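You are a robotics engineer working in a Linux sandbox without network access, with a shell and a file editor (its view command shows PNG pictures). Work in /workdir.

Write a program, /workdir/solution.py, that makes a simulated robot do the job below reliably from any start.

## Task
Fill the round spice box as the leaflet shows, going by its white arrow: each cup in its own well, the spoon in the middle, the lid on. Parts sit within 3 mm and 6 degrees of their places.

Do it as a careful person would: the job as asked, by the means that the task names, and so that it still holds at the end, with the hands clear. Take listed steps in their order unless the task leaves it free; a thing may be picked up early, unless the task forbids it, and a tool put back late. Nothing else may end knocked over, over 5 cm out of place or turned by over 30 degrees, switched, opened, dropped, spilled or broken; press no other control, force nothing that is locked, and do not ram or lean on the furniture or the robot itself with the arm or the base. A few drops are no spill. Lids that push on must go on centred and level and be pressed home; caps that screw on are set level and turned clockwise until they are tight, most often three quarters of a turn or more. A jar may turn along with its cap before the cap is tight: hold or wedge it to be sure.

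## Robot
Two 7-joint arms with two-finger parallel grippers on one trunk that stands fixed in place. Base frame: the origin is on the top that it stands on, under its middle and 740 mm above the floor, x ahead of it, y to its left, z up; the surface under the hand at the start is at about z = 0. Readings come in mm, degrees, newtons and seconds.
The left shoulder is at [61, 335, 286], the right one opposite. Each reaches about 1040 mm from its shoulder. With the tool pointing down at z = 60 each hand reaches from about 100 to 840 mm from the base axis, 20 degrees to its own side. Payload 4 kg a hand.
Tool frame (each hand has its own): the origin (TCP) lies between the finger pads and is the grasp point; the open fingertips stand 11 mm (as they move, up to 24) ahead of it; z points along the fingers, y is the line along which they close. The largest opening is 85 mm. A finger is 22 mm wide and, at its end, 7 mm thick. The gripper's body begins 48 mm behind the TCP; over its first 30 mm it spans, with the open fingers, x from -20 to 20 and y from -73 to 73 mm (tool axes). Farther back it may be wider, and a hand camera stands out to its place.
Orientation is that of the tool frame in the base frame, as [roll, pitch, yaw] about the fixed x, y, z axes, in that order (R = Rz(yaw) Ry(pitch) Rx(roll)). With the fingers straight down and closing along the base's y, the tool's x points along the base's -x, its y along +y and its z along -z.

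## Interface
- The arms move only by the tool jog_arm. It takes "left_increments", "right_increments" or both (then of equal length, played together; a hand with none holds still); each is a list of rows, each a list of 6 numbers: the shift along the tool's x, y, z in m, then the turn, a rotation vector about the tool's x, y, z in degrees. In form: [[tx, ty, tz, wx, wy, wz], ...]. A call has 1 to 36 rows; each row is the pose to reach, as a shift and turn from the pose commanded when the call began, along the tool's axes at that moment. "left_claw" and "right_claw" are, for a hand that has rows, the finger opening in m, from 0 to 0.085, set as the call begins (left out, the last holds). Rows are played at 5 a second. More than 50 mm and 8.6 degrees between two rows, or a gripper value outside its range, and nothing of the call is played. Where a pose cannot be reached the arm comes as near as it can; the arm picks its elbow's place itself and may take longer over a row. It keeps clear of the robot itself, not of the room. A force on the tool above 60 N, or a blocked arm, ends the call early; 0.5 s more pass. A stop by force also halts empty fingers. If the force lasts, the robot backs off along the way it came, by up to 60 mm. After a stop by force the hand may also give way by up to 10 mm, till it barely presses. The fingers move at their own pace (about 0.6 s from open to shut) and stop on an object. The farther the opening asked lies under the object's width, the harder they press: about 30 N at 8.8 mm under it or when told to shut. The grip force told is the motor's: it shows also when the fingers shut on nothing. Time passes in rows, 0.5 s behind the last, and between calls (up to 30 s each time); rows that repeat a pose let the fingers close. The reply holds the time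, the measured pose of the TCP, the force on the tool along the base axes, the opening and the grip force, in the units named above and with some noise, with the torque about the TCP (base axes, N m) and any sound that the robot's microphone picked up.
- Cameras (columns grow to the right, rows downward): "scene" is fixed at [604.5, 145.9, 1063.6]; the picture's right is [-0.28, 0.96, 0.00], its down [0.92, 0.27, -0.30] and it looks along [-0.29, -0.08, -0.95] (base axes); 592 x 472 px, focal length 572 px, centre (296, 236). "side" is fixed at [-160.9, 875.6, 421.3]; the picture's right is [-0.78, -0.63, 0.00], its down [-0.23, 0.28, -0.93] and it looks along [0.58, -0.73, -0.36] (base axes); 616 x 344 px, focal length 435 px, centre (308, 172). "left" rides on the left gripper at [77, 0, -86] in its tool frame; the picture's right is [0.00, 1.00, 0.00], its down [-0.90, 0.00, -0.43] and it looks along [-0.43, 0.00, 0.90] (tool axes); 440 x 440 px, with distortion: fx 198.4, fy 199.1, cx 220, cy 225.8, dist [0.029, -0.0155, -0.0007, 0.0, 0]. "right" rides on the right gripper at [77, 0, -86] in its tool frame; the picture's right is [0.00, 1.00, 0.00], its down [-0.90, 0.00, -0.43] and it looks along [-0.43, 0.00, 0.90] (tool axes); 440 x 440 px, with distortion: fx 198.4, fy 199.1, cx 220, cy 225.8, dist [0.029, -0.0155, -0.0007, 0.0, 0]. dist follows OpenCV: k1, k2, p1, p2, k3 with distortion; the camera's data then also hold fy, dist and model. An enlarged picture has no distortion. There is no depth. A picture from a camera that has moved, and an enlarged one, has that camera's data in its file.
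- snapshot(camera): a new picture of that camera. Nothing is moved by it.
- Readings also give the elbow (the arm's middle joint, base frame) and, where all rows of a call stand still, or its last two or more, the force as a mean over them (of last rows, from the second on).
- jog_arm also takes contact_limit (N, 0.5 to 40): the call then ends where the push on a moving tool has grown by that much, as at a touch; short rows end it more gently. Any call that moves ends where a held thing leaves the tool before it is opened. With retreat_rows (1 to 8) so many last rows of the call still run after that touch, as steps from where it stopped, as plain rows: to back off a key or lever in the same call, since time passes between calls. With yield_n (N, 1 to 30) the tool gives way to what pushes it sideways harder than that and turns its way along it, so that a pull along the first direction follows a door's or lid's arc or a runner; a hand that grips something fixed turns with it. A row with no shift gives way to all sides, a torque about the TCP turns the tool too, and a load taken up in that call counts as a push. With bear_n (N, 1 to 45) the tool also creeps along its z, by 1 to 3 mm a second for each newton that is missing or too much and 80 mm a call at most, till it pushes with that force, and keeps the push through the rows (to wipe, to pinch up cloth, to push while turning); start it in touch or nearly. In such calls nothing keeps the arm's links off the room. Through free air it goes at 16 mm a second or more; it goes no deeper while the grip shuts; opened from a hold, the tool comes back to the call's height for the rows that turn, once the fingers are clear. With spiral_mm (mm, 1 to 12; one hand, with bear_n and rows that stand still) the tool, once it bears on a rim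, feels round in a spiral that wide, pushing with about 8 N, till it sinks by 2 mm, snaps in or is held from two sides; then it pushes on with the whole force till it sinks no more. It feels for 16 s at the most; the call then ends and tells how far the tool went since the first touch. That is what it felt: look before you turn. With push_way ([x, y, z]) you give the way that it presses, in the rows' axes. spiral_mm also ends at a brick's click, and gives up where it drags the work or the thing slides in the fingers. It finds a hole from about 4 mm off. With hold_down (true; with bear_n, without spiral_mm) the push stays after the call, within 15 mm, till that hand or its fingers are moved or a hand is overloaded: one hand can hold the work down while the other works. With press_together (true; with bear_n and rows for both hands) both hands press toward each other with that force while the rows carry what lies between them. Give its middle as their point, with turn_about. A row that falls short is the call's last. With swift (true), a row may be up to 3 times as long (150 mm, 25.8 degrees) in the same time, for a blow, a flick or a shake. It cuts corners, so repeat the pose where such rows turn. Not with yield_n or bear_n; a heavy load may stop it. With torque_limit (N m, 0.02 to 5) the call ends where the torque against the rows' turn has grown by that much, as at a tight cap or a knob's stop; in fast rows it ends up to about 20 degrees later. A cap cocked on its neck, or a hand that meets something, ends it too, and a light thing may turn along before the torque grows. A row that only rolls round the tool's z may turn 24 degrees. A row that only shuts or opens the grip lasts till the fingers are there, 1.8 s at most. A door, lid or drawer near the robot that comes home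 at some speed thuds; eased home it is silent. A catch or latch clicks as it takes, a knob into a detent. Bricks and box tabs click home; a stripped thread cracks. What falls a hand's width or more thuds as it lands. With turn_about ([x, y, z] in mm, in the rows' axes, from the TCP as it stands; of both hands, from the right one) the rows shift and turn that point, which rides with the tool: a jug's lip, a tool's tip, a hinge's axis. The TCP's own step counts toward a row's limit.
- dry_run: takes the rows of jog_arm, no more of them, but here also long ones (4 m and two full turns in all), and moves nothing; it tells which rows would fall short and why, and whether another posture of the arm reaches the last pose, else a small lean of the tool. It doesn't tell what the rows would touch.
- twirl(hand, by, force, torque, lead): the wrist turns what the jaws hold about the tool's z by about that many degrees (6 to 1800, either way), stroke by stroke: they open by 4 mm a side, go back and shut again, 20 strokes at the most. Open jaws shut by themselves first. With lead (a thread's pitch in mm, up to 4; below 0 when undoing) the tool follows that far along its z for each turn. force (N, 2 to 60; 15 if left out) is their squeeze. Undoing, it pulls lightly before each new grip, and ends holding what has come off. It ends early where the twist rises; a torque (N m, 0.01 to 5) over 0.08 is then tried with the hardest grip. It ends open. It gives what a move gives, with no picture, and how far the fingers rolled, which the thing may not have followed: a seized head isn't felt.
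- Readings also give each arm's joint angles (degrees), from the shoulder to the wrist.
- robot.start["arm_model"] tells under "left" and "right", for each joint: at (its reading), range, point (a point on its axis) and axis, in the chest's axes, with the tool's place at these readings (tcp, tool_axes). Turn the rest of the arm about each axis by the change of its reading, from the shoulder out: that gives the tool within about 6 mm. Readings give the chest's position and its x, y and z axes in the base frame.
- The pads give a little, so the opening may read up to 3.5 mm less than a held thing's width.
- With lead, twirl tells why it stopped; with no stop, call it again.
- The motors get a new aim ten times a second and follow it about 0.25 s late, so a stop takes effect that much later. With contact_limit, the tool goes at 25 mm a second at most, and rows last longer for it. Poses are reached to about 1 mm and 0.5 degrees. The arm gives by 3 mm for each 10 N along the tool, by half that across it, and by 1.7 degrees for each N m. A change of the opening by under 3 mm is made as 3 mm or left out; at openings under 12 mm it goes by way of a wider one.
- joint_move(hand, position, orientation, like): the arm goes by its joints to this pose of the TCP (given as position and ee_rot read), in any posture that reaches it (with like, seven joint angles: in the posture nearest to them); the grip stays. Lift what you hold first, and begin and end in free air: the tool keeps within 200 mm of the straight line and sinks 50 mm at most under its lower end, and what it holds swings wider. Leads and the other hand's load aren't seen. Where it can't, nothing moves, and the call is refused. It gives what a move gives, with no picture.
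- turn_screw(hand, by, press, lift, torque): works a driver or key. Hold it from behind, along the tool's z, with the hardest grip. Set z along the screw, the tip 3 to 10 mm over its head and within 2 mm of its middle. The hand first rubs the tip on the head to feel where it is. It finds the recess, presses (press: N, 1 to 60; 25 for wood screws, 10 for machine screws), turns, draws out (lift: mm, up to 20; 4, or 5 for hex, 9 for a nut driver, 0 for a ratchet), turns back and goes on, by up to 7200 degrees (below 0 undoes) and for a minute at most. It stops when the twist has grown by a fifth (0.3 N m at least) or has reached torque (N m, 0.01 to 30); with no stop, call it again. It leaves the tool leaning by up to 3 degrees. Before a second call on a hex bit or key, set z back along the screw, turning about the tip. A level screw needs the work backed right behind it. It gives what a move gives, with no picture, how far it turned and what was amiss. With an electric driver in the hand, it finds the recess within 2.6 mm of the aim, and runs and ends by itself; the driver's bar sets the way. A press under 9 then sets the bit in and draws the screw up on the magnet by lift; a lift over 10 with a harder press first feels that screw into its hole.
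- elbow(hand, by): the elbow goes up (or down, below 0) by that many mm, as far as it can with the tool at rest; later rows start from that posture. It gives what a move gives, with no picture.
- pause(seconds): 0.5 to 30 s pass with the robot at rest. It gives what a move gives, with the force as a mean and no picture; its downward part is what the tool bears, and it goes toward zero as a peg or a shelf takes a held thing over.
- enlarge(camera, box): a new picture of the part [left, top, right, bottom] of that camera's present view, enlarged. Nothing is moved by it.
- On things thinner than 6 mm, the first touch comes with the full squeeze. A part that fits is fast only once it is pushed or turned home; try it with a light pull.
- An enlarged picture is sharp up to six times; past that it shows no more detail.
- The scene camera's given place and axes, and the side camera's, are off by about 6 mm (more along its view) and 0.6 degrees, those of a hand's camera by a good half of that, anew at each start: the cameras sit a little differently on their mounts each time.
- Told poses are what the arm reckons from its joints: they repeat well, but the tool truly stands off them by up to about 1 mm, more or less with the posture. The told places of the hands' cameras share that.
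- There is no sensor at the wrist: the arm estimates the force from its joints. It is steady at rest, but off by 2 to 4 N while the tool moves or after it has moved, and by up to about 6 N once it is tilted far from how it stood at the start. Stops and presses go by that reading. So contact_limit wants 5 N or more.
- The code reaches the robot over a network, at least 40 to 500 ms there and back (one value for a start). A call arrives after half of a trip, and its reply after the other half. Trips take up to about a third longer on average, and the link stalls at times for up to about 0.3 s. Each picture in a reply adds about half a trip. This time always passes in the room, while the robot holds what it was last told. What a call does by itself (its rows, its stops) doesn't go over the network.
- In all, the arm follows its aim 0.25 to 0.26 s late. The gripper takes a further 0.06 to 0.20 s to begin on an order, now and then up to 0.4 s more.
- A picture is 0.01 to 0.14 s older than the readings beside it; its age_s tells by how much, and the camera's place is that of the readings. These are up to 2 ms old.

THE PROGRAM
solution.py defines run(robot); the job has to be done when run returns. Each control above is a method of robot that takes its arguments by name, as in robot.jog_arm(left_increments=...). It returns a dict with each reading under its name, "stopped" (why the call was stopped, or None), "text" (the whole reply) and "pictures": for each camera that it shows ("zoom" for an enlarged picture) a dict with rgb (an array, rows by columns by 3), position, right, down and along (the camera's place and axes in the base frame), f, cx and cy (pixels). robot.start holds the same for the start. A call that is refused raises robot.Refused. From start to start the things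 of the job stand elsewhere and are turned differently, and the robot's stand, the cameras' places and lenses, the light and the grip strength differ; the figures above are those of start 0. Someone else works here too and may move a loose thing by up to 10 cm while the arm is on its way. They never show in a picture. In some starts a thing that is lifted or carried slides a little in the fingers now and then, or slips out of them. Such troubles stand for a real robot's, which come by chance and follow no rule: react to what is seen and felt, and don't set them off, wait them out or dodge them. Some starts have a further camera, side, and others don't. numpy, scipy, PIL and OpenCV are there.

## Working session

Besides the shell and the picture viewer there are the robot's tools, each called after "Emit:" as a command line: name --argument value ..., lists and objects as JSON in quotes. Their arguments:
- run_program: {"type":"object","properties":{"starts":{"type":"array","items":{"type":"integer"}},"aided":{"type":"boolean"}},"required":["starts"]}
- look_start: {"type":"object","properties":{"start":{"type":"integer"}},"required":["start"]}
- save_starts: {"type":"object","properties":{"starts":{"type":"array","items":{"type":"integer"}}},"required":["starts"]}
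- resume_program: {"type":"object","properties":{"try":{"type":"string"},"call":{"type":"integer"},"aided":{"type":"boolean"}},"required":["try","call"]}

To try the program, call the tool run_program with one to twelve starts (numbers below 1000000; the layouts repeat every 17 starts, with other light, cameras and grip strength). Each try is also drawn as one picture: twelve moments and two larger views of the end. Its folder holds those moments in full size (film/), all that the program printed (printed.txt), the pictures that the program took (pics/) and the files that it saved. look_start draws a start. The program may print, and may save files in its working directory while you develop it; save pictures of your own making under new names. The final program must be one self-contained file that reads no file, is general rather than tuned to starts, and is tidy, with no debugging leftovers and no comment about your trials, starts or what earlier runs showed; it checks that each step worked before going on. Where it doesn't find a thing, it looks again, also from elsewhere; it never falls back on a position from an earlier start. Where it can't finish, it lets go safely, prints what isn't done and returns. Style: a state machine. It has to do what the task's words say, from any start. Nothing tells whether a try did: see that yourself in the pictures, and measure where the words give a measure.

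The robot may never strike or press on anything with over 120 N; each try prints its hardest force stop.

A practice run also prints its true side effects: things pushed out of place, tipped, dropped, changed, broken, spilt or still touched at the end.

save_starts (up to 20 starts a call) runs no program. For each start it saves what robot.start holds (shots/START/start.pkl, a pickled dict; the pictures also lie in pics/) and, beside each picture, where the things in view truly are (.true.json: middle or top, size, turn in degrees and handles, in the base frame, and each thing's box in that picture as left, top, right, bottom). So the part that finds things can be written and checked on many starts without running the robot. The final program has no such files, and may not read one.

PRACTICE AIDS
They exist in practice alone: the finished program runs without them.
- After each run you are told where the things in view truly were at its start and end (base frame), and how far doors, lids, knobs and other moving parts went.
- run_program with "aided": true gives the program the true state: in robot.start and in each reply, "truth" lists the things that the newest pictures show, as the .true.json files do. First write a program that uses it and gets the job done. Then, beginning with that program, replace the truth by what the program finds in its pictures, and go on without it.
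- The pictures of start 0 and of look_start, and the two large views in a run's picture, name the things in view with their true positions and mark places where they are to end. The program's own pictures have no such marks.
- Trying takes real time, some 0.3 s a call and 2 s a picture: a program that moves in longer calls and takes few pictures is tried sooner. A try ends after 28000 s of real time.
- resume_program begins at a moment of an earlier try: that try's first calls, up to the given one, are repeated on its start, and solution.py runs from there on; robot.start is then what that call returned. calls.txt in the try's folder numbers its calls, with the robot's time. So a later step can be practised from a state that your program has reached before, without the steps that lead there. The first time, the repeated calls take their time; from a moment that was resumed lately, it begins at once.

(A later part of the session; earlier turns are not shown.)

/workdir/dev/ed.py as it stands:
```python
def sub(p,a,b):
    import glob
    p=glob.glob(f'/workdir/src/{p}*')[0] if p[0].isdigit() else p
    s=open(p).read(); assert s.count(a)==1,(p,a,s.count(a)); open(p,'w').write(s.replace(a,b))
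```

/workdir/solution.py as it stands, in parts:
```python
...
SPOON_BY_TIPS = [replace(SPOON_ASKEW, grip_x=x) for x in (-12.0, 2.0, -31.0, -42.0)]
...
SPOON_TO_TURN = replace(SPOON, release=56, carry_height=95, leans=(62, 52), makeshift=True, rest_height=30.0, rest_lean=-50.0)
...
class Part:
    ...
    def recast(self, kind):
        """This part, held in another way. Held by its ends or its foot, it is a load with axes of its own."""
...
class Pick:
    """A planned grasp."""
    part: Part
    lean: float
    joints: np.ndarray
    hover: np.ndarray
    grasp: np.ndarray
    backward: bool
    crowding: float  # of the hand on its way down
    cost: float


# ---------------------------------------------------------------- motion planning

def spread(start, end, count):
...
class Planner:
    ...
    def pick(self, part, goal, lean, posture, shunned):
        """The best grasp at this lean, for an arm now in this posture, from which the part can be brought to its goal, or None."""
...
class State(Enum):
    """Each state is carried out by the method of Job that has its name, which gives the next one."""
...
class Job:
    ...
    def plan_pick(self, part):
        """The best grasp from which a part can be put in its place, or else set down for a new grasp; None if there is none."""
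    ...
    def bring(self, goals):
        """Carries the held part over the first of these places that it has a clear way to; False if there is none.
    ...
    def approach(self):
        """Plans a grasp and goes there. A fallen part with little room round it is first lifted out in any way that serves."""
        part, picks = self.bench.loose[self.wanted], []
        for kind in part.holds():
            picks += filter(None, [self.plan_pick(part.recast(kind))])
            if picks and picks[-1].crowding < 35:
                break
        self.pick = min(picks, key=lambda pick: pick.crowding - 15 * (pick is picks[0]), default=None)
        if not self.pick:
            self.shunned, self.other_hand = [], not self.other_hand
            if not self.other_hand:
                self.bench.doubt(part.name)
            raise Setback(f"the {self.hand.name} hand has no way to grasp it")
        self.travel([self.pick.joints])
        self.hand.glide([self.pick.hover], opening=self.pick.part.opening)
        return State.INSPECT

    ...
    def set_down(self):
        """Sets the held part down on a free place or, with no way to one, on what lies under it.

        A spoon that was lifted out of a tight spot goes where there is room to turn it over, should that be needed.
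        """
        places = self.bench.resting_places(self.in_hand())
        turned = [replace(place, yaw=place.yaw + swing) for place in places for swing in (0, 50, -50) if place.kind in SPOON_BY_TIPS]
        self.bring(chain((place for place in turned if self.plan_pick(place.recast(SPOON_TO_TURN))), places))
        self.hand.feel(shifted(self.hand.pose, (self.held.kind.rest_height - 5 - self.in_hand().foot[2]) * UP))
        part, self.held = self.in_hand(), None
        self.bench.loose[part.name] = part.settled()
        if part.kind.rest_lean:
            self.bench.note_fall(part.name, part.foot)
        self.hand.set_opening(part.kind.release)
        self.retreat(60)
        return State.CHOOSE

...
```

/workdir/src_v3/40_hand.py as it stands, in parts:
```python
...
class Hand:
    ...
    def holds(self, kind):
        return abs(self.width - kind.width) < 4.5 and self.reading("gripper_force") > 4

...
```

```bash
cd /workdir && cat > /tmp/e.py <<'E'
exec(open('/workdir/dev/ed.py').read())
sub('60','''        """Plans a grasp and goes there. A fallen part with little room round it is first lifted out in any way that serves."""
        part, picks = self.bench.loose[self.wanted], []
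        for kind in part.holds():
            picks += filter(None, [self.plan_pick(part.recast(kind))])
            if picks and picks[-1].crowding < 35:
                break
        self.pick = min(picks, key=lambda pick: pick.crowding - 15 * (pick is picks[0]), default=None)
''','''        """Plans a grasp and goes there.

        A fallen part with little room round it is first lifted out in any way that serves, though less readily each time.
        """
        part, picks = self.bench.loose[self.wanted], []
        for kind in part.holds():
            picks += filter(None, [self.plan_pick(part.recast(kind))])
            if picks and picks[-1].roomy:
                break
        preference = 15 + 20 * self.visits[self.wanted, State.SET_DOWN]
        self.pick = min(picks, key=lambda pick: pick.crowding - preference * (pick is picks[0]), default=None)
''')
sub('60','''        turned = [replace(place, yaw=place.yaw + swing) for place in places for swing in (0, 50, -50) if place.kind in SPOON_BY_TIPS]
        self.bring(chain((place for place in turned if self.plan_pick(place.recast(SPOON_TO_TURN))), places))
''','''        turned = [replace(place, yaw=place.yaw + swing) for place in places for swing in (0, 50, -50) if place.kind in SPOON_BY_TIPS]
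        picks = (self.plan_pick(place.recast(SPOON_TO_TURN)) for place in turned)
        self.bring(chain((place for place, pick in zip(turned, picks) if pick and pick.roomy), places))
''')
sub('13','''    crowding: float  # of the hand on its way down
    cost: float''','''    crowding: float  # of the hand on its way down
    cost: float

    @property
    def roomy(self):
        return self.crowding < 35''')
E
python /tmp/e.py && cat src/*.py dev/trace.py dev/inj_topple.py > solution.py && python -c "import ast;ast.parse(open('/workdir/solution.py').read())" && cat src/10_kin.py src/20_view.py src/40_hand.py
```

```text
# ---------------------------------------------------------------- geometry

UP = np.array([0.0, 0.0, 1.0])


def turn(axis, angle):
    """Rotation matrices about one axis, for an angle or an array of angles in degrees."""
    x, y, z = axis
    cross = np.array([[0, -z, y], [z, 0, -x], [-y, x, 0]], float)
    angle = np.radians(np.asarray(angle, float))[..., None, None]
    return np.eye(3) + np.sin(angle) * cross + (1 - np.cos(angle)) * (cross @ cross)


def turn_z(angle):
    return turn((0, 0, 1), angle)


def turn_y(angle):
    return turn((0, 1, 0), angle)


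def apply(rotation, vector):
    return np.einsum("...ij,...j->...i", rotation, vector)


def transposed(rotation):
    return np.swapaxes(rotation, -1, -2)


def length(vector):
    return np.linalg.norm(vector, axis=-1)


def wrapped(angle, period=360.0):
    return (angle + period / 2) % period - period / 2


def heading(angle):
    """Level unit vectors at these angles from the base's x."""
    angle = np.radians(angle)
    return np.stack([np.cos(angle), np.sin(angle), np.zeros_like(angle)], -1)


def bearing(vector):
    return np.degrees(np.arctan2(vector[..., 1], vector[..., 0]))


def at_height(point, z):
    point = np.array(point, float)
    point[..., 2] = z
    return point


def tool_axes(yaw, lean=0.0):
    """Tool pointing down with its camera on the side `yaw`; a lean swings the camera over the TCP."""
    return turn_z(yaw) @ turn_y(-np.asarray(lean, float)) @ np.diag([1.0, -1.0, -1.0])


class Arm:
    """Kinematics of one arm, for whole arrays of postures (degrees) at once."""

    def __init__(self, model, chest, chest_axes):
        frame = np.array(chest_axes, float).T
        self.limits = np.array(model["range"], float)
        self.zero = np.array(model["at"], float)
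        self.points = np.array(model["point"]) @ frame.T + chest
        self.axes = np.array(model["axis"]) @ frame.T
        self.axes /= length(self.axes)[:, None]
        self.tcp = frame @ model["tcp"] + chest
        self.tool = Rotation.from_matrix(frame @ np.array(model["tool_axes"]).T).as_matrix()
        self.tcp, self.tool, self.points, self.axes = self.forward(np.zeros(7))
        self.zero = np.zeros(7)
        self.signs = np.sign(self.axes[np.arange(7), [2, 1, 2, 1, 2, 1, 2]])
        self.base = at_height(self.points[0], 0.0)

    def forward(self, joints):
        """TCP, tool axes, and each joint's point and axis."""
        rotation = np.broadcast_to(np.eye(3), joints.shape[:-1] + (3, 3))
        shift = np.zeros(joints.shape[:-1] + (3,))
        points, axes = [], []
        for i in range(7):
            points.append(rotation @ self.points[i] + shift)
            axes.append(rotation @ self.axes[i])
            rotation = rotation @ turn(self.axes[i], joints[..., i] - self.zero[i])
            shift = points[-1] - rotation @ self.points[i]
        return rotation @ self.tcp + shift, rotation @ self.tool, np.stack(points, -2), np.stack(axes, -2)

    def follow(self, joints, tcp, tool, rounds=2):
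        """The posture reached by the least joint motion toward a nearby pose, and how far it misses."""
        for done in range(rounds + 1):
            now, now_tool, points, axes = self.forward(joints)
            twist = np.cross(transposed(now_tool), transposed(tool)).sum(-2) / 2
            error = np.concatenate([(tcp - now) / 1000, twist], -1)
            if done == rounds:
                return joints, 1000 * length(error[..., :3]) + 200 * length(now_tool - tool).max(-1)
            moves = np.concatenate([np.cross(axes, now[..., None, :] - points) / 1000, axes], -1)
            weights = np.linalg.solve(transposed(moves) @ moves + 1e-4 * np.eye(6), error[..., None])
            joints = joints + np.degrees(np.clip((moves @ weights)[..., 0], -0.5, 0.5))

    def posture(self, tcp, tool, swivel, flip):
        """Joint angles for a pose, with the elbow swung `swivel` from upright and the wrist bent to the side `flip`."""
        shoulder, elbow, wrist = self.points[[1, 3, 5], 2]
        upper, fore, hand = elbow - shoulder, wrist - elbow, self.tcp[2] - wrist
        span = tcp - hand * tool[..., 2] - at_height(self.base, shoulder)
        reach = length(span)[..., None]
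        along = span / reach
        raised = UP - along[..., 2:] * along
        raised /= length(raised)[..., None] + 1e-9
        swivel = np.radians(swivel)[..., None]
        outward = np.cos(swivel) * raised + np.sin(swivel) * np.cross(along, raised)
        cosine = np.clip((upper ** 2 + reach ** 2 - fore ** 2) / (2 * upper * reach), -1, 1)
        first = cosine * along + np.sqrt(1 - cosine ** 2) * outward
        back = wrapped(bearing(first) - bearing(span))
        leans_back = np.abs(back) > 110
        q1 = wrapped(bearing(first) + 180 * leans_back)
        q2 = np.degrees(np.arccos(first[..., 2])) * np.where(leans_back, -1, 1)
        frame = turn_z(q1) @ turn_y(q2)
        second = apply(transposed(frame), span - upper * first)
        q3, q4 = bearing(second), np.degrees(np.arccos(np.clip(second[..., 2] / length(second), -1, 1)))
        rest = transposed(frame @ turn_z(q3) @ turn_y(q4)) @ tool @ self.tool.T
        q5, q6 = bearing(rest[..., 2] * np.asarray(flip)[..., None]), flip * np.degrees(np.arccos(np.clip(rest[..., 2, 2], -1, 1)))
        q7 = bearing((transposed(turn_z(q5) @ turn_y(q6)) @ rest)[..., 0])
        return self.follow(np.stack([q1, q2, q3, q4, q5, q6, q7], -1) * self.signs, tcp, tool, rounds=3)

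    def slack(self, joints):
        """Degrees left to the nearest joint limit."""
        return np.minimum(joints - self.limits[:, 0], self.limits[:, 1] - joints).min(-1)


# ---------------------------------------------------------------- pictures

class View:
    """One picture with its camera.

    `mount` corrects the told camera by a shift and a turn in its own axes; `blocking` are obstacles in its way.
    """

    def __init__(self, picture, mount=(0,) * 6, blocking=()):
        self.image = np.asarray(picture["rgb"], np.float32)
        self.told_position = np.array(picture["position"], float)
        self.told_axes = Rotation.from_matrix(np.array([picture[k] for k in ("right", "down", "along")]).T).as_matrix()
        self.focal = np.array([picture["f"], picture.get("fy", picture["f"])], float)
        self.centre = np.array([picture["cx"], picture["cy"]], float)
        self.distortion = np.array(picture.get("dist", np.zeros(5)), float)
        self.size = np.array(self.image.shape[1::-1])
        self.blocking = list(blocking)
        self.remount(mount)

    def remount(self, mount):
        self.mount = mount
        self.position = self.told_position + self.told_axes @ np.asarray(mount[:3], float)
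        self.axes = self.told_axes @ Rotation.from_rotvec(mount[3:], degrees=True).as_matrix()

    def carried(self, origin, axes):
        """This camera, once the frame that it is given in has moved to this pose."""
        view = copy(self)
        view.told_position, view.told_axes = origin + axes @ self.told_position, axes @ self.told_axes
        view.remount(self.mount)
        return view

    def window(self, point, radius):
        """The square of the picture that shows this far round a point."""
        half = np.clip(radius / self.grain(point), 20, self.size.min() / 2 - 1)
        middle = np.clip(self.project(point), half, self.size - half)
        return [int(pixel) for pixel in (*(middle - half), *(middle + half))]

    def project(self, points):
        local = (np.asarray(points, float) - self.position) @ self.axes
        x, y = np.moveaxis(local[..., :2] / np.maximum(local[..., 2:], 1e-3), -1, 0)
        k1, k2, p1, p2, k3 = self.distortion
        r = np.minimum(x * x + y * y, 3.0)
        gain = 1 + r * (k1 + r * (k2 + r * k3))
        bent = [x * gain + 2 * p1 * x * y + p2 * (r + 2 * x * x), y * gain + p1 * (r + 2 * y * y) + 2 * p2 * x * y]
        return np.stack(bent, -1) * self.focal + self.centre

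    def rays(self, pixels):
        pixels = np.asarray(pixels, float)
        flat = cv2.undistortPoints(((pixels - self.centre) / self.focal).reshape(-1, 1, 2), np.eye(3), self.distortion)
        return np.concatenate([flat.reshape(pixels.shape), np.ones(pixels.shape[:-1] + (1,))], -1) @ self.axes.T

    def on_level(self, pixels, z):
        rays = self.rays(pixels)
        return self.position + rays * (z - self.position[2]) / np.minimum(rays[..., 2:], -1e-3)

    def shows(self, points, border=2):
        pixels = self.project(points)
        return ((pixels > border) & (pixels < self.size - border)).all(-1)

    def colours(self, points, image=None):
        """The picture's colours where these points appear."""
        image = self.image if image is None else image
        pixels = np.clip(self.project(points) - 0.5, -5, self.size + 5).astype(np.float32)
        count = pixels.size // 2
        table = np.resize(pixels, (-(-count // 1024), 1024, 2))
        found = cv2.remap(image, table, None, cv2.INTER_LINEAR, borderMode=cv2.BORDER_REPLICATE)
        return found.reshape((-1,) + image.shape[2:])[:count].reshape(pixels.shape[:-1] + image.shape[2:])

    def grain(self, points):
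        """Millimetres per pixel at these points."""
        return (np.asarray(points) - self.position) @ self.axes[:, 2] / self.focal[0]


# ---------------------------------------------------------------- the robot

class Setback(Exception):
    """A step did not go as planned."""


class Rig:
    """The robot with its latest readings."""

    def __init__(self, robot):
        self.robot, self.readings = robot, robot.start
        self.hands = {name: Hand(self, name) for name in HANDS}

    def call(self, control, **arguments):
        try:
            reply = getattr(self.robot, control)(**arguments)
        except self.robot.Refused as refusal:
            raise Setback(f"{control} was refused: {refusal}") from refusal
        if "left_position" in reply:
            self.readings = reply
        return reply

    def other(self, hand):
        return next(other for other in self.hands.values() if other is not hand)

    def nearest(self, points):
        return min(self.hands.values(), key=lambda hand: length(np.array(points) - hand.arm.base).sum())

    def survey(self, hand=None, picture=None):
        """A wide view from a hand's camera, or from the scene camera: a new one unless its picture is given."""
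        camera = hand.name if hand else "scene"
        picture = picture or self.call("snapshot", camera=camera)["pictures"][camera]
        bodies = [balls for each in self.hands.values() for balls in each.silhouettes(each is hand)]
        return Survey(picture, hand.camera.mount if hand else np.zeros(6), hand.gripper() if hand else (), bodies + MAST_BALLS)


class Hand:
    """One arm with its gripper. It keeps track of the commanded pose, from which the rows of a jog count."""

    def __init__(self, rig, name):
        self.rig, self.name = rig, name
        self.arm = Arm(rig.readings["arm_model"][name], rig.readings["chest position"], rig.readings["chest axes"])
        self.aim = self.position, self.axes
        self.camera = View(rig.readings["pictures"][name]).carried(-self.position @ self.axes, self.axes.T)
        self.calibrated = self.parked = False
        self.trouble = self.table_tone = None

    def reading(self, key):
        return np.array(self.rig.readings[f"{self.name}_{key}"], float)

    @property
    def position(self):
        return self.reading("position")

    @property
    def axes(self):
        return Rotation.from_euler("xyz", self.reading("ee_rot"), degrees=True).as_matrix()

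    @property
    def joints(self):
        return self.reading("joint angles")

    @property
    def width(self):
        return float(np.clip(self.reading("width"), 0, 85))

    @property
    def pose(self):
        """The commanded pose as (x, y, z, yaw, lean)."""
        position, axes = self.aim
        return np.append(position, [bearing(axes[:, 1]) + 90, np.degrees(np.arctan2(axes[2, 0], -axes[2, 2]))])

    def arrive(self, position, axes, reply):
        """Notes where a move has ended; True if that is where it should."""
        miss, twist = length(self.position - position), length(self.axes - axes).max()
        self.parked, self.trouble = False, reply["stopped"] or f"the {self.name} arm fell short"
        exact = not reply["stopped"] and miss < 1.8 and twist < 0.015
        self.aim = (position, axes) if exact else (self.position, self.axes)
        return not reply["stopped"] and miss < 8 and twist < 0.06

    def rows(self, poses):
        position, axes = self.aim
        turns = Rotation.from_matrix(axes.T @ pose_axes(poses)).as_rotvec(degrees=True)
        return {f"{self.name}_increments": np.column_stack([(poses[:, :3] - position) @ axes / 1000, turns]).tolist()}

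    def jog(self, poses, opening=None, **options):
        if opening is not None:
            options[f"{self.name}_claw"] = opening / 1000
        reply = self.rig.call("jog_arm", **self.rows(poses), **options)
        return self.arrive(poses[-1, :3], pose_axes(poses[-1]), reply)

    def steps(self, corners, stride):
        """Rows from the commanded pose through the corners, easing in and out of each piece."""
        start, steps = self.pose, []
        corners = np.array(corners, float)
        corners[:, 3] -= 360 * np.round((corners[0, 3] - start[3]) / 360)
        for end in corners:
            count = int(np.ceil(max(length(end[:3] - start[:3]) / stride, length(end[3:] - start[3:]) / 6, 1)))
            shares = np.cumsum([0.5] + [1] * (count - 1) + [0.5]) / count if count > 1 else np.ones(1)
            steps.append(start + shares[:, None] * (end - start))
            start = end
        return np.concatenate(steps + [[start, start]])

    def glide(self, corners, stride=22.0, opening=None):
        """Moves through free air."""
        steps = self.steps(corners, stride)
        for poses in np.array_split(steps, -(-len(steps) // 28)):
            if len(steps) > 14 and "would fall short" in self.rig.call("dry_run", **self.rows(poses))["text"]:
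                raise Setback(f"the {self.name} arm cannot follow its path")
            if not self.jog(poses, opening):
                raise Setback(self.trouble)

    def feel(self, pose, stride=4.0, limit=9.0):
        """Moves straight to a pose, or until something is touched; True if nothing was."""
        stride = max(stride, length(pose[:3] - self.pose[:3]) / 30)
        return self.jog(self.steps([pose], stride), contact_limit=limit)

    def shift(self, vector):
        """Moves a short way without turning, however the tool stands."""
        position, axes = self.aim
        rows = [[*(share * vector @ axes / 1000), 0.0, 0.0, 0.0] for share in (0.1, 0.3, 0.5, 0.7, 0.9, 1, 1, 1)]
        self.arrive(position + vector, axes, self.rig.call("jog_arm", **{f"{self.name}_increments": rows}))

    def spiral(self):
        """Bears down and feels round for the hole."""
        reply = self.rig.call("jog_arm", **self.rows(np.array([self.pose] * 4)), bear_n=9, spiral_mm=4,
                              push_way=(-UP @ self.axes).tolist())
        self.arrive(self.position, self.axes, reply)

    def set_opening(self, opening):
        self.jog(np.array([self.pose] * 4), opening)

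    def swing(self, postures):
        """Goes through postures by the joints, in pieces that keep the tool near a straight line."""
        pieces = []
        for start, end in zip([self.joints, *postures], postures):
            for count in range(1, 7):
                stops = spread(start, end, count + 1)
                tcp = self.arm.forward(spread(stops[:-1], stops[1:], 9))[0]
                chords = spread(tcp[:, 0], tcp[:, -1], 9)
                if length(tcp - chords).max() < 90 and (chords[..., 2].min(1) - tcp[..., 2].min(1)).max() < 20:
                    break
            pieces.extend(stops[1:])
        for joints in pieces:
            position, axes = self.arm.forward(joints)[:2]
            orientation = Rotation.from_matrix(axes).as_euler("xyz", degrees=True)
            reply = self.rig.call("joint_move", hand=self.name, position=position.tolist(),
                                  orientation=orientation.tolist(), like=joints.tolist())
            if not self.arrive(position, axes, reply):
                raise Setback(self.trouble)

    def obstacles(self):
        """This arm, as it stands, as obstacles for the other."""
        tcp, axes, points, _ = self.arm.forward(self.joints)
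        shoulder, elbow, wrist = points[[1, 3, 5]]
        return [column(self.arm.base, 75, 360), rod(shoulder, elbow, 75), rod(elbow, wrist, 72),
                rod(wrist, tcp - 110 * axes[:, 2], 100), rod(tcp - 60 * axes[:, 2], tcp - 30 * axes[:, 2], 80)]

    def silhouettes(self, own_camera):
        """This arm as convex sets of balls that may hide the table from a camera."""
        links = link_balls(self.arm.forward(self.joints)[2])
        hand = [placed(balls, self.position, self.axes) for balls in hand_parts(self.width)[:5 if own_camera else None]]
        return hand + [links[i:i + 2] for i in range(len(links) - 1)] + [np.array([(*self.arm.base[:2], z, 46) for z in (46, 230)])]

    def gripper(self):
        return gripper_blocks(self.position, self.axes, self.width)

    def holds(self, kind):
        return abs(self.width - kind.width) < 4.5 and self.reading("gripper_force") > 4

    def close_up(self, point, radius):
        """An enlarged view of what lies this far round a point."""
        window = self.camera.carried(self.position, self.axes).window(point, radius)
        return View(self.rig.call("enlarge", camera=self.name, box=window)["pictures"]["zoom"], self.camera.mount, self.gripper())
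```

Emit:
run_program --starts '[366,367,368,369]' --aided true

```text
start 366: the program ran to its end; ended at 750 s after 335 calls; force stops 0; side effects: none; picture: runs/032_start366/film.png
truly, at the start (base frame, mm): spice box middle [303.0, -107.0, 10.0], turned -86.0 degrees; turmeric cup middle [36.0, 199.0, 16.0], turned 86.0 degrees; clove cup middle [416.0, 248.0, 20.0], turned -91.0 degrees; rose petal cup middle [175.0, 254.0, 16.0], turned -133.0 degrees; cardamom cup middle [352.0, 246.0, 20.0], turned 3.0 degrees; chilli cup middle [414.0, 166.0, 20.0], turned -91.0 degrees; rock sugar cup middle [274.0, 160.0, 20.0], turned 146.0 degrees; cinnamon cup middle [331.0, 85.0, 20.0], turned -91.0 degrees; dried peel cup middle [421.0, 67.0, 20.0], turned -162.0 degrees; spice spoon middle [332.0, 167.0, 18.0], turned -91.0 degrees; clear lid middle [338.0, -368.0, 31.0], turned -90.0 degrees; spice box leaflet middle [575.0, -84.0, 133.0], turned -90.0 degrees; cup tray middle [332.0, 167.0, 7.0], turned -91.0 degrees; napkin middle [265.0, 393.0, 20.0], its own corners [[274.0, 407.0, 1.0], [168.0, 337.0, 3.0], [165.0, 433.0, 8.0], [269.0, 368.0, 54.0]], 19% lying open
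truly, at the end (base frame, mm): spice box middle [303.0, -107.0, 10.0], turned -86.0 degrees; turmeric cup middle [36.0, 199.0, 16.0], turned 86.0 degrees; clove cup middle [417.0, 251.0, 20.0], turned -94.0 degrees; rose petal cup middle [175.0, 254.0, 16.0], turned -133.0 degrees; cardamom cup middle [539.0, 311.0, 24.0], turned 38.0 degrees; chilli cup middle [414.0, 165.0, 20.0], turned -91.0 degrees; rock sugar cup middle [274.0, 160.0, 20.0], turned 146.0 degrees; cinnamon cup middle [331.0, 85.0, 20.0], turned -91.0 degrees; dried peel cup middle [421.0, 67.0, 20.0], turned -162.0 degrees; spice spoon middle [331.0, 165.0, 18.0], turned -87.0 degrees; clear lid middle [338.0, -368.0, 31.0], turned -90.0 degrees; napkin middle [265.0, 393.0, 20.0], its own corners [[274.0, 407.0, 1.0], [168.0, 337.0, 3.0], [165.0, 433.0, 8.0], [269.0, 368.0, 54.0]], 19% lying open; cup tray middle [332.0, 167.0, 7.0], turned -91.0 degrees
cardamom: DROP at [399. 194.] [361.0, 212.0, 28.0] tilt 90
Not done: cardamom, rose petal, clove, turmeric, dried peel, cinnamon, rock sugar, chilli, spoon, lid

start 367: the program ran to its end; ended at 934 s after 456 calls; force stops 0; side effects: none; picture: runs/032_start367/film.png
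truly, at the start (base frame, mm): spice box middle [302.0, -145.0, 10.0], turned -92.0 degrees; turmeric cup middle [256.0, 40.0, 20.0], turned -90.0 degrees; clove cup middle [420.0, 204.0, 20.0], turned -90.0 degrees; rose petal cup middle [162.0, 191.0, 16.0], turned -29.0 degrees; cardamom cup middle [339.0, 219.0, 20.0], turned -93.0 degrees; chilli cup middle [420.0, 122.0, 20.0], turned -90.0 degrees; rock sugar cup middle [177.0, 95.0, 16.0], turned -67.0 degrees; cinnamon cup middle [338.0, 40.0, 20.0], turned -90.0 degrees; dried peel cup middle [420.0, 40.0, 20.0], turned -90.0 degrees; spice spoon middle [338.0, 122.0, 18.0], turned -90.0 degrees; clear lid middle [324.0, -405.0, 31.0], turned -91.0 degrees; cup tray middle [338.0, 122.0, 7.0], turned -90.0 degrees; spice box leaflet middle [570.0, -148.0, 133.0], turned -90.0 degrees; napkin middle [265.0, 343.0, 20.0], its own corners [[274.0, 357.0, 1.0], [168.0, 287.0, 3.0], [165.0, 383.0, 8.0], [269.0, 318.0, 54.0]], 19% lying open
truly, at the end (base frame, mm): spice box middle [301.0, -144.0, 10.0], turned -92.0 degrees; turmeric cup middle [329.0, -217.0, 24.0], turned -54.0 degrees; clove cup middle [372.0, -177.0, 24.0], turned -96.0 degrees; rose petal cup middle [374.0, -117.0, 24.0], turned -12.0 degrees; cardamom cup middle [333.0, -73.0, 24.0], turned -92.0 degrees; chilli cup middle [273.0, -71.0, 24.0], turned -76.0 degrees; rock sugar cup middle [229.0, -113.0, 24.0], turned 21.0 degrees; cinnamon cup middle [228.0, -172.0, 24.0], turned -54.0 degrees; dried peel cup middle [270.0, -215.0, 24.0], turned 59.0 degrees; spice spoon middle [301.0, -144.0, 22.0], turned -92.0 degrees; clear lid middle [302.0, -145.0, 43.0], turned -23.0 degrees; napkin middle [265.0, 343.0, 20.0], its own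 corners [[274.0, 357.0, 1.0], [168.0, 287.0, 3.0], [165.0, 383.0, 8.0], [269.0, 318.0, 54.0]], 19% lying open; cup tray middle [338.0, 122.0, 7.0], turned -90.0 degrees
cardamom: DROP at [450. 210.] [500.0, 191.0, 24.0] tilt 90
cardamom: stopped in row 5 (left hand): the held thing left the tool; the commanded pose is now the measured one
rock sugar: DROP at [360. -92.] [359.0, -92.0, 56.0] tilt 0
rock sugar: the right hand has no way to grasp it
rock sugar: the left hand has no way to grasp it
rock sugar: it is not where it was seen
rock sugar: DROP at [ 405. -108.] [461.0, -97.0, 27.0] tilt 136
rock sugar: it is not where it was seen
rock sugar: it is not where it was seen
rock sugar: it is not where it was seen
The box is filled and its lid is on.

start 368: the program ran to its end; ended at 1511 s after 604 calls; force stops 0; side effects: none; picture: runs/032_start368/film.png
truly, at the start (base frame, mm): spice box middle [358.0, 58.0, 10.0], turned -86.0 degrees; turmeric cup middle [306.0, 240.0, 20.0], turned -90.0 degrees; clove cup middle [470.0, 404.0, 20.0], turned -90.0 degrees; rose petal cup middle [128.0, 455.0, 16.0], turned 115.0 degrees; cardamom cup middle [388.0, 404.0, 20.0], turned -90.0 degrees; chilli cup middle [470.0, 322.0, 20.0], turned -90.0 degrees; rock sugar cup middle [306.0, 372.0, 20.0], turned 176.0 degrees; cinnamon cup middle [388.0, 240.0, 20.0], turned -90.0 degrees; dried peel cup middle [470.0, 240.0, 20.0], turned -90.0 degrees; spice spoon middle [388.0, 322.0, 18.0], turned -90.0 degrees; clear lid middle [379.0, -212.0, 31.0], turned -81.0 degrees; spice box leaflet middle [621.0, 36.0, 133.0], turned -90.0 degrees; napkin middle [315.0, 543.0, 20.0], its own corners [[324.0, 557.0, 1.0], [218.0, 487.0, 3.0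], [215.0, 583.0, 8.0], [319.0, 518.0, 54.0]], 19% lying open; cup tray middle [388.0, 322.0, 7.0], turned -90.0 degrees
truly, at the end (base frame, mm): spice box middle [358.0, 58.0, 10.0], turned -86.0 degrees; turmeric cup middle [393.0, -11.0, 24.0], turned -150.0 degrees; clove cup middle [432.0, 34.0, 24.0], turned -138.0 degrees; rose petal cup middle [427.0, 93.0, 24.0], turned 39.0 degrees; cardamom cup middle [382.0, 133.0, 24.0], turned -137.0 degrees; chilli cup middle [470.0, 322.0, 20.0], turned -90.0 degrees; rock sugar cup middle [507.0, 177.0, 24.0], turned 3.0 degrees; cinnamon cup middle [288.0, 23.0, 24.0], turned -174.0 degrees; dried peel cup middle [333.0, -16.0, 24.0], turned -117.0 degrees; spice spoon middle [388.0, 322.0, 18.0], turned -90.0 degrees; clear lid middle [379.0, -212.0, 31.0], turned -81.0 degrees; napkin middle [315.0, 543.0, 20.0], its own corners [[324.0, 557.0, 1.0], [218.0, 487.0, 3.0], [215.0, 583.0, 8.0], [319.0, 518.0, 54.0]], 19% lying open; cup tray middle [388.0, 322.0, 7.0], turned -90.0 degrees
cardamom: it has been moved
rose petal: stopped in row 7 (left hand): the held thing left the tool; the commanded pose is now the measured one
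rock sugar: DROP at [410. 142.] [507.0, 177.0, 24.0] tilt 90
rock sugar: it is not where it was seen
rock sugar: it is not where it was seen
rock sugar: it is not where it was seen
rock sugar: the left hand has no way to grasp it
rock sugar: the right hand has no way to grasp it
rock sugar: it is not where it was seen
rock sugar: it is not where it was seen
rock sugar: it is not where it was seen
rock sugar: the left hand has no way to grasp it
rock sugar: the right hand has no way to grasp it
rock sugar: it is not where it was seen
rock sugar: the left hand has no way to grasp it
rock sugar: the right hand has no way to grasp it
rock sugar: it is not where it was seen
Not done: rock sugar, chilli, spoon, lid

start 369: the program ran to its end; ended at 631 s after 282 calls; force stops 0; side effects: none; picture: runs/032_start369/film.png
truly, at the start (base frame, mm): spice box middle [374.0, -51.0, 10.0], turned -85.0 degrees; turmeric cup middle [212.0, 179.0, 16.0], turned -154.0 degrees; clove cup middle [470.0, 304.0, 20.0], turned -90.0 degrees; rose petal cup middle [306.0, 304.0, 20.0], turned -90.0 degrees; cardamom cup middle [388.0, 304.0, 20.0], turned -90.0 degrees; chilli cup middle [485.0, 209.0, 20.0], turned -161.0 degrees; rock sugar cup middle [174.0, 258.0, 16.0], turned -160.0 degrees; cinnamon cup middle [388.0, 140.0, 20.0], turned -90.0 degrees; dried peel cup middle [470.0, 140.0, 20.0], turned -90.0 degrees; spice spoon middle [388.0, 222.0, 18.0], turned -90.0 degrees; clear lid middle [394.0, -314.0, 31.0], turned -92.0 degrees; spice box leaflet middle [627.0, -59.0, 133.0], turned -89.0 degrees; cup tray middle [388.0, 222.0, 7.0], turned -90.0 degrees; napkin middle [315.0, 443.0, 20.0], its own corners [[324.0, 457.0, 1.0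], [218.0, 387.0, 3.0], [215.0, 483.0, 8.0], [319.0, 418.0, 54.0]], 19% lying open
truly, at the end (base frame, mm): spice box middle [374.0, -51.0, 10.0], turned -85.0 degrees; turmeric cup middle [212.0, 179.0, 16.0], turned -154.0 degrees; clove cup middle [470.0, 304.0, 20.0], turned -90.0 degrees; rose petal cup middle [306.0, 304.0, 20.0], turned -90.0 degrees; cardamom cup middle [597.0, 181.0, 24.0], turned -97.0 degrees; chilli cup middle [485.0, 209.0, 20.0], turned -161.0 degrees; rock sugar cup middle [174.0, 258.0, 16.0], turned -160.0 degrees; cinnamon cup middle [388.0, 140.0, 20.0], turned -90.0 degrees; dried peel cup middle [470.0, 140.0, 20.0], turned -90.0 degrees; spice spoon middle [388.0, 222.0, 18.0], turned -90.0 degrees; clear lid middle [394.0, -314.0, 31.0], turned -92.0 degrees; napkin middle [315.0, 443.0, 20.0], its own corners [[324.0, 457.0, 1.0], [218.0, 387.0, 3.0], [215.0, 483.0, 8.0], [319.0, 418.0, 54.0]], 19% lying open; cup tray middle [388.0, 222.0, 7.0], turned -90.0 degrees
cardamom: DROP at [517. 211.] [597.0, 184.0, 24.0] tilt 90
cardamom: the left hand has no way to grasp it
cardamom: the right hand has no way to grasp it
cardamom: the left hand has no way to grasp it
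cardamom: the right hand has no way to grasp it
cardamom: the left hand has no way to grasp it
cardamom: the right hand has no way to grasp it
cardamom: the left hand has no way to grasp it
cardamom: the right hand has no way to grasp it
cardamom: the left hand has no way to grasp it
cardamom: the right hand has no way to grasp it
cardamom: the left hand has no way to grasp it
cardamom: the right hand has no way to grasp it
cardamom: the left hand has no way to grasp it
cardamom: the right hand has no way to grasp it
cardamom: the left hand has no way to grasp it
cardamom: the right hand has no way to grasp it
cardamom: the left hand has no way to grasp it
cardamom: the right hand has no way to grasp it
cardamom: the left hand has no way to grasp it
Not done: cardamom, rose petal, clove, turmeric, dried peel, cinnamon, rock sugar, chilli, spoon, lid
```

```bash
cd /workdir && for s in 366 369; do echo == $s; grep -v "^      \(measure\|fit_box\|held\)" runs/032_start$s/out.txt | cut -c1-170 | head -70; done
```

```text
== 366
1 t=16 cpu=9.9 leaflet survey wells ['cardamom', 'rose petal', 'clove', 'turmeric', 'dried peel', 'cinnamon', 'rock sugar', 'chilli'] missing []
7 t=55 cpu=5.4 cardamom calibrate [1.39, -1.29, 1.84, -0.24, 0.05, 0.01] [ 301.4 -108.3    0. ]
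21 t=64 cpu=0.8 cardamom approach [349.6 244.9  37.9 210.    0. ] lean 0 CUP crowd 7 cost 73
24 t=64 cpu=0.5 cardamom inspect [351.3 245.8   4.6] yaw -123 pitch 0
27 t=75 cpu=0.1 cardamom grasp 
33 t=80 cpu=0.5 cardamom carry 
!! cardamom: DROP at [399. 194.] [361.0, 212.0, 28.0] tilt 90
38 t=83 cpu=1.3 cardamom recover 
      toppled [360.  211.4  28. ] yaw 133 pitch 90 share 0.71
      openness yaw 133: 0.29
      openness yaw 313: -0.99
42 t=121 cpu=9.9 cardamom scan middle [360.  211.4  28. ] yaw 133 pitch 90
60 t=133 cpu=0.7 cardamom approach [360.  211.4  64.9 223.5   0. ] lean 0 CUP_BY_ENDS crowd 5 cost 35
      openness yaw 313: 0.00
      openness yaw 133: 0.00
63 t=139 cpu=1.4 cardamom inspect [371.9 199.6  27.4] yaw 133 pitch 91
69 t=148 cpu=0.0 cardamom grasp 
74 t=148 cpu=0.0 cardamom carry 
75 t=163 cpu=1.6 cardamom set_down 
82 t=168 cpu=2.6 cardamom approach [ 540.6  339.6   60.9 -137.3    0. ] lean 0 CUP_BY_ENDS crowd 4 cost 23
      openness yaw 312: 0.00
      openness yaw 132: 0.00
85 t=174 cpu=0.9 cardamom inspect [551.9 327.9  19.7] yaw 132 pitch 90
91 t=183 cpu=0.0 cardamom grasp 
96 t=183 cpu=0.0 cardamom carry 
97 t=195 cpu=1.0 cardamom set_down 
103 t=200 cpu=2.3 cardamom approach [ 479.9  369.8   60.9 -137.6    0. ] lean 0 CUP_BY_ENDS crowd 4 cost 23
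      openness yaw 312: 0.00
      openness yaw 132: 0.00
106 t=206 cpu=1.0 cardamom inspect [490.2 357.1  22.8] yaw 132 pitch 91
112 t=215 cpu=0.0 cardamom grasp 
117 t=215 cpu=0.0 cardamom carry 
118 t=228 cpu=1.4 cardamom set_down 
124 t=234 cpu=4.0 cardamom approach [ 540.5  309.5   60.9 -138.3    0. ] lean 0 CUP_BY_ENDS crowd 4 cost 23
      openness yaw 311: 0.00
      openness yaw 131: 0.00
127 t=240 cpu=1.2 cardamom inspect [551.8 297.5  19.8] yaw 131 pitch 91
133 t=250 cpu=0.0 cardamom grasp 
138 t=250 cpu=0.0 cardamom carry 
139 t=262 cpu=1.5 cardamom set_down 
145 t=267 cpu=2.0 cardamom approach [ 479.6  369.1   60.9 -138.6    0. ] lean 0 CUP_BY_ENDS crowd 5 cost 24
      openness yaw 311: 0.00
      openness yaw 131: 0.00
148 t=272 cpu=1.1 cardamom inspect [490.6 356.6  21.2] yaw 131 pitch 91
154 t=282 cpu=0.0 cardamom grasp 
159 t=282 cpu=0.0 cardamom carry 
160 t=294 cpu=1.2 cardamom set_down 
166 t=300 cpu=2.9 cardamom approach [ 539.6  309.9   60.9 -138.9    0. ] lean 0 CUP_BY_ENDS crowd 4 cost 23
      openness yaw 311: 0.00
      openness yaw 131: 0.00
169 t=306 cpu=1.1 cardamom inspect [550.6 297.1  20.6] yaw 131 pitch 91
175 t=315 cpu=0.0 cardamom grasp 
180 t=315 cpu=0.0 cardamom carry 
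181 t=327 cpu=1.0 cardamom set_down 
187 t=332 cpu=2.4 cardamom approach [ 480.   370.4   60.9 -139.2    0. ] lean 0 CUP_BY_ENDS crowd 4 cost 24
      openness yaw 310: 0.00
      openness yaw 130: 0.00
190 t=337 cpu=1.0 cardamom inspect [491.1 357.5  21. ] yaw 130 pitch 91
196 t=347 cpu=0.0 cardamom grasp 
201 t=347 cpu=0.0 cardamom carry 
202 t=359 cpu=1.3 cardamom set_down 
208 t=364 cpu=2.8 cardamom approach [ 540.4  309.3   60.9 -139.7    0. ] lean 0 CUP_BY_ENDS crowd 4 cost 23
      openness yaw 310: 0.00
      openness yaw 130: 0.00
211 t=370 cpu=1.0 cardamom inspect [550.7 296.7  19.8] yaw 130 pitch 90
217 t=380 cpu=0.0 cardamom grasp 
222 t=380 cpu=0.0 cardamom carry 
223 t=392 cpu=1.0 cardamom set_down 
229 t=397 cpu=1.9 cardamom approach [ 509.9  369.9   60.9 -140.2    0. ] lean 0 CUP_BY_ENDS crowd 4 cost 24
      openness yaw 309: 0.00
== 369
1 t=14 cpu=10.2 leaflet survey wells ['cardamom', 'rose petal', 'clove', 'turmeric', 'dried peel', 'cinnamon', 'rock sugar', 'chilli'] missing []
6 t=51 cpu=5.6 cardamom calibrate [-0.3, 0.13, -0.52, -0.23, 0.1, 0.03] [373.1 -51.3   0. ]
21 t=59 cpu=0.7 cardamom approach [392.2 307.7  37.9 230.    0. ] lean 0 CUP crowd 5 cost 56
24 t=59 cpu=0.6 cardamom inspect [387.  303.9   4.6] yaw -130 pitch 0
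27 t=68 cpu=0.1 cardamom grasp 
33 t=73 cpu=0.4 cardamom carry 
!! cardamom: DROP at [517. 211.] [597.0, 184.0, 24.0] tilt 90
38 t=76 cpu=1.2 cardamom recover 
      toppled [597.1 180.4  23.6] yaw -6 pitch 88 share 0.64
      openness yaw -6: 0.00
      openness yaw 174: -0.83
42 t=112 cpu=9.3 cardamom scan middle [597.1 180.4  23.6] yaw -6 pitch 88
62 t=112 cpu=0.2 cardamom approach 
!! cardamom: the left hand has no way to grasp it
63 t=120 cpu=1.1 cardamom recover 
68 t=150 cpu=5.2 cardamom calibrate [2.36, -0.49, 0.49, 0.44, -0.05, -0.05] [373.7 -50.2   0. ]
82 t=150 cpu=0.2 cardamom approach 
!! cardamom: the right hand has no way to grasp it
83 t=150 cpu=2.0 cardamom recover 
      toppled [596.5 180.4  23.5] yaw -7 pitch 90 share 0.64
      openness yaw -7: 0.83
      openness yaw 173: -0.86
86 t=195 cpu=10.3 cardamom scan middle [596.5 180.4  23.5] yaw -7 pitch 90
109 t=195 cpu=0.3 cardamom approach 
!! cardamom: the left hand has no way to grasp it
110 t=203 cpu=1.5 cardamom recover 
115 t=208 cpu=0.3 cardamom approach 
!! cardamom: the right hand has no way to grasp it
116 t=208 cpu=3.8 cardamom recover 
      toppled [596.6 180.3  23.5] yaw -7 pitch 90 share 0.61
      openness yaw -7: 0.77
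      openness yaw 173: -0.77
119 t=250 cpu=10.1 cardamom scan middle [596.6 180.3  23.5] yaw -7 pitch 90
141 t=250 cpu=0.3 cardamom approach 
!! cardamom: the left hand has no way to grasp it
142 t=258 cpu=1.7 cardamom recover 
147 t=263 cpu=0.5 cardamom approach 
!! cardamom: the right hand has no way to grasp it
148 t=263 cpu=3.4 cardamom recover 
      toppled [596.5 180.4  23.7] yaw -7 pitch 90 share 0.63
      openness yaw -7: 0.70
      openness yaw 173: -0.87
151 t=304 cpu=9.8 cardamom scan middle [596.5 180.4  23.7] yaw -7 pitch 90
173 t=304 cpu=0.3 cardamom approach 
!! cardamom: the left hand has no way to grasp it
174 t=312 cpu=1.6 cardamom recover 
179 t=317 cpu=0.3 cardamom approach 
!! cardamom: the right hand has no way to grasp it
180 t=317 cpu=3.5 cardamom recover 
      toppled [596.5 180.3  23.4] yaw -7 pitch 90 share 0.62
      openness yaw -7: 0.72
      openness yaw 173: -0.84
183 t=358 cpu=10.3 cardamom scan middle [596.5 180.3  23.4] yaw -7 pitch 90
205 t=358 cpu=0.3 cardamom approach 
!! cardamom: the left hand has no way to grasp it
206 t=366 cpu=1.3 cardamom recover 
211 t=370 cpu=0.3 cardamom approach 
!! cardamom: the right hand has no way to grasp it
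212 t=370 cpu=3.1 cardamom recover 
      toppled [596.6 180.6  23.6] yaw -7 pitch 90 share 0.60
      openness yaw -7: 0.96
      openness yaw 173: -0.88
215 t=410 cpu=8.3 cardamom scan middle [596.6 180.6  23.6] yaw -7 pitch 90
237 t=410 cpu=0.2 cardamom approach 
!! cardamom: the left hand has no way to grasp it
238 t=417 cpu=1.0 cardamom recover 
243 t=421 cpu=0.2 cardamom approach 
!! cardamom: the right hand has no way to grasp it
244 t=421 cpu=2.8 cardamom recover 
      toppled [596.5 180.5  23.7] yaw -7 pitch 90 share 0.61
```

View /workdir/runs/032_start366/film.png

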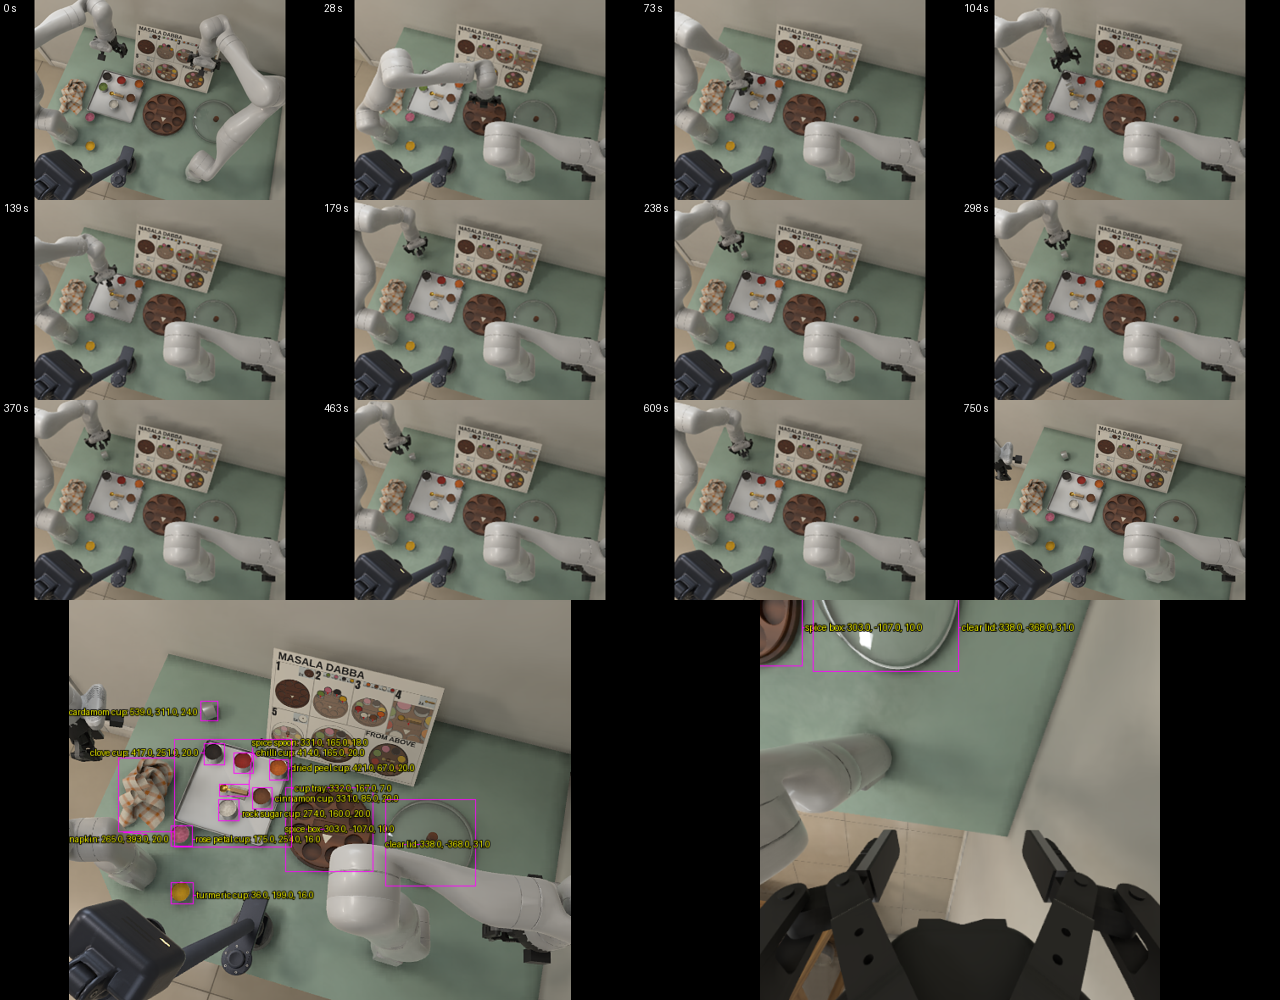

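```bash
cd /workdir && grep -v "^      \(fit_box\|held\)" runs/032_start368/out.txt | cut -c1-170 | awk '/rock sugar: DROP/{f=1} f' | head -90
```

```text
!! rock sugar: DROP at [410. 142.] [507.0, 177.0, 24.0] tilt 90
251 t=382 cpu=1.2 rock sugar recover 
255 t=404 cpu=2.3 rock sugar scan middle [506.1 175.1  18. ] yaw -0 pitch 0
264 t=418 cpu=0.4 rock sugar approach [506.1 175.1  37.7 180.    0. ] lean 0 CUP crowd 37 cost 95
      measure at [504.8 174.8   1.9] d=[-0.7 -0.3  0. ] rot=[-0.1  0.   0. ] share=0.23
      measure at [508.7 198.4  10. ] d=[-2.1  0.2  3.1] rot=[0.7 0.4 0.5] share=0.32
267 t=424 cpu=3.3 rock sugar inspect 
!! rock sugar: it is not where it was seen
273 t=429 cpu=0.9 rock sugar recover 
      toppled [381.6 168.   58.1] yaw -142 pitch 20 share 0.48
      openness yaw -142: 1.00
      openness yaw 38: 0.00
277 t=470 cpu=8.2 rock sugar scan 
297 t=482 cpu=2.9 rock sugar search 
      toppled [395.1  -7.9  57.8] yaw 53 pitch 15 share 0.40
      openness yaw 53: 1.00
      openness yaw 233: 0.00
302 t=518 cpu=10.3 rock sugar scan 
319 t=531 cpu=2.2 rock sugar search 
      toppled [285.4  85.6  27.7] yaw 49 pitch 19 share 0.40
      openness yaw 49: 1.00
      openness yaw 229: 0.00
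324 t=568 cpu=8.4 rock sugar scan 
342 t=595 cpu=1.3 rock sugar search 
349 t=619 cpu=3.5 rock sugar scan middle [627.  307.4  54.1] yaw 0 pitch 0
359 t=630 cpu=1.0 rock sugar approach [623.  310.7  76.3 320.1  22. ] lean 22 CUP crowd 18 cost 84
      measure at [627.6 307.3  38.3] d=[0.3 0.  0.2] rot=[-0.  0.  0.] share=0.00
      measure at [628.1 290.1  58.3] d=[-0.1 -0.4 -0.5] rot=[-0.   0.7 -0.2] share=0.03
362 t=637 cpu=4.7 rock sugar inspect 
!! rock sugar: it is not where it was seen
368 t=643 cpu=1.1 rock sugar recover 
372 t=648 cpu=0.0 rock sugar scan 
374 t=685 cpu=5.9 rock sugar calibrate [-0.32, 3.39, -1.24, -0.13, -0.07, -0.03] [358.   58.7   0. ]
      toppled [351.3 -38.1  59.5] yaw -1 pitch 24 share 0.38
      openness yaw -1: 1.00
      openness yaw 179: 0.00
389 t=722 cpu=11.2 rock sugar scan 
406 t=742 cpu=2.6 rock sugar search 
      toppled [359.5 522.8  27.3] yaw -119 pitch 45 share 0.52
      openness yaw -119: 1.00
      openness yaw 61: 0.00
412 t=784 cpu=8.7 rock sugar scan middle [359.5 522.8  27.3] yaw -119 pitch 45
432 t=800 cpu=0.8 rock sugar approach [ 354.5  511.8   46.7 -108.7  -22.9] lean 22 CUP crowd 43 cost 281
      measure at [363.2 531.8  16.8] d=[-0.2 -0.8  0.8] rot=[-0.  0. -0.] share=0.45
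      measure at [353.9 529.2  17.9] d=[-0.1 -0.7  0.3] rot=[-0.3  0.  -0. ] share=0.40
436 t=806 cpu=3.8 rock sugar inspect 
!! rock sugar: it is not where it was seen
442 t=812 cpu=1.0 rock sugar recover 
      toppled [372.9 516.9  20. ] yaw 153 pitch 42 share 0.44
      openness yaw 153: 1.00
      openness yaw 333: 0.00
446 t=853 cpu=10.0 rock sugar scan 
466 t=866 cpu=2.9 rock sugar search 
      toppled [298.1 475.9  26.5] yaw 112 pitch 42 share 0.39
      openness yaw 112: 1.00
      openness yaw 292: 0.00
471 t=898 cpu=8.3 rock sugar scan 
488 t=907 cpu=2.5 rock sugar search 
      toppled [374.4 512.5  20.3] yaw -71 pitch 67 share 0.45
      openness yaw -71: 1.00
      openness yaw 109: 0.00
492 t=945 cpu=8.6 rock sugar scan 
509 t=958 cpu=2.6 rock sugar search 
      toppled [280.2 574.2  16.6] yaw 44 pitch 70 share 0.52
      openness yaw 44: 0.00
      openness yaw 224: 0.00
515 t=999 cpu=8.8 rock sugar scan middle [280.2 574.2  16.6] yaw 44 pitch 70
534 t=999 cpu=0.1 rock sugar approach 
!! rock sugar: the left hand has no way to grasp it
535 t=999 cpu=0.8 rock sugar recover 
539 t=1010 cpu=0.2 rock sugar approach 
!! rock sugar: the right hand has no way to grasp it
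540 t=1010 cpu=1.5 rock sugar recover 
      toppled [369.5 537.4  17. ] yaw 135 pitch 21 share 0.55
      openness yaw 135: 1.00
      openness yaw 315: 0.00
543 t=1054 cpu=8.1 rock sugar scan middle [369.5 537.4  17. ] yaw 135 pitch 21
563 t=1072 cpu=0.8 rock sugar approach [365.9 540.9  38.2 135.   -9. ] lean 12 CUP crowd 7 cost 62
      measure at [371.9 533.5   3.5] d=[-0.4  0.5  0.8] rot=[-0.  -0.1  0. ] share=0.33
      measure at [355.5 527.2  -0.9] d=[-0.3  0.4  0.4] rot=[ 0.2  0.1 -0.3] share=0.36
566 t=1078 cpu=4.6 rock sugar inspect 
!! rock sugar: it is not where it was seen
572 t=1085 cpu=1.4 rock sugar recover 
576 t=1122 cpu=5.1 rock sugar scan middle [465.2 415.8  36. ] yaw -0 pitch 0
597 t=1128 cpu=0.7 rock sugar approach [465.2 415.8  55.8 300.    0. ] lean 0 CUP crowd 4 cost 49
      measure at [464.7 415.5  19.3] d=[-0.2  0.  -0.5] rot=[ 0. -0.  0.] share=0.05
      measure at [445.9 403.4  16.2] d=[-0.2  0.1 -0.3] rot=[ 0.8  0.2 -1. ] share=0.10
600 t=1134 cpu=3.9 rock sugar inspect 
!! rock sugar: it is not where it was seen
606 t=1140 cpu=1.0 rock sugar recover 
```

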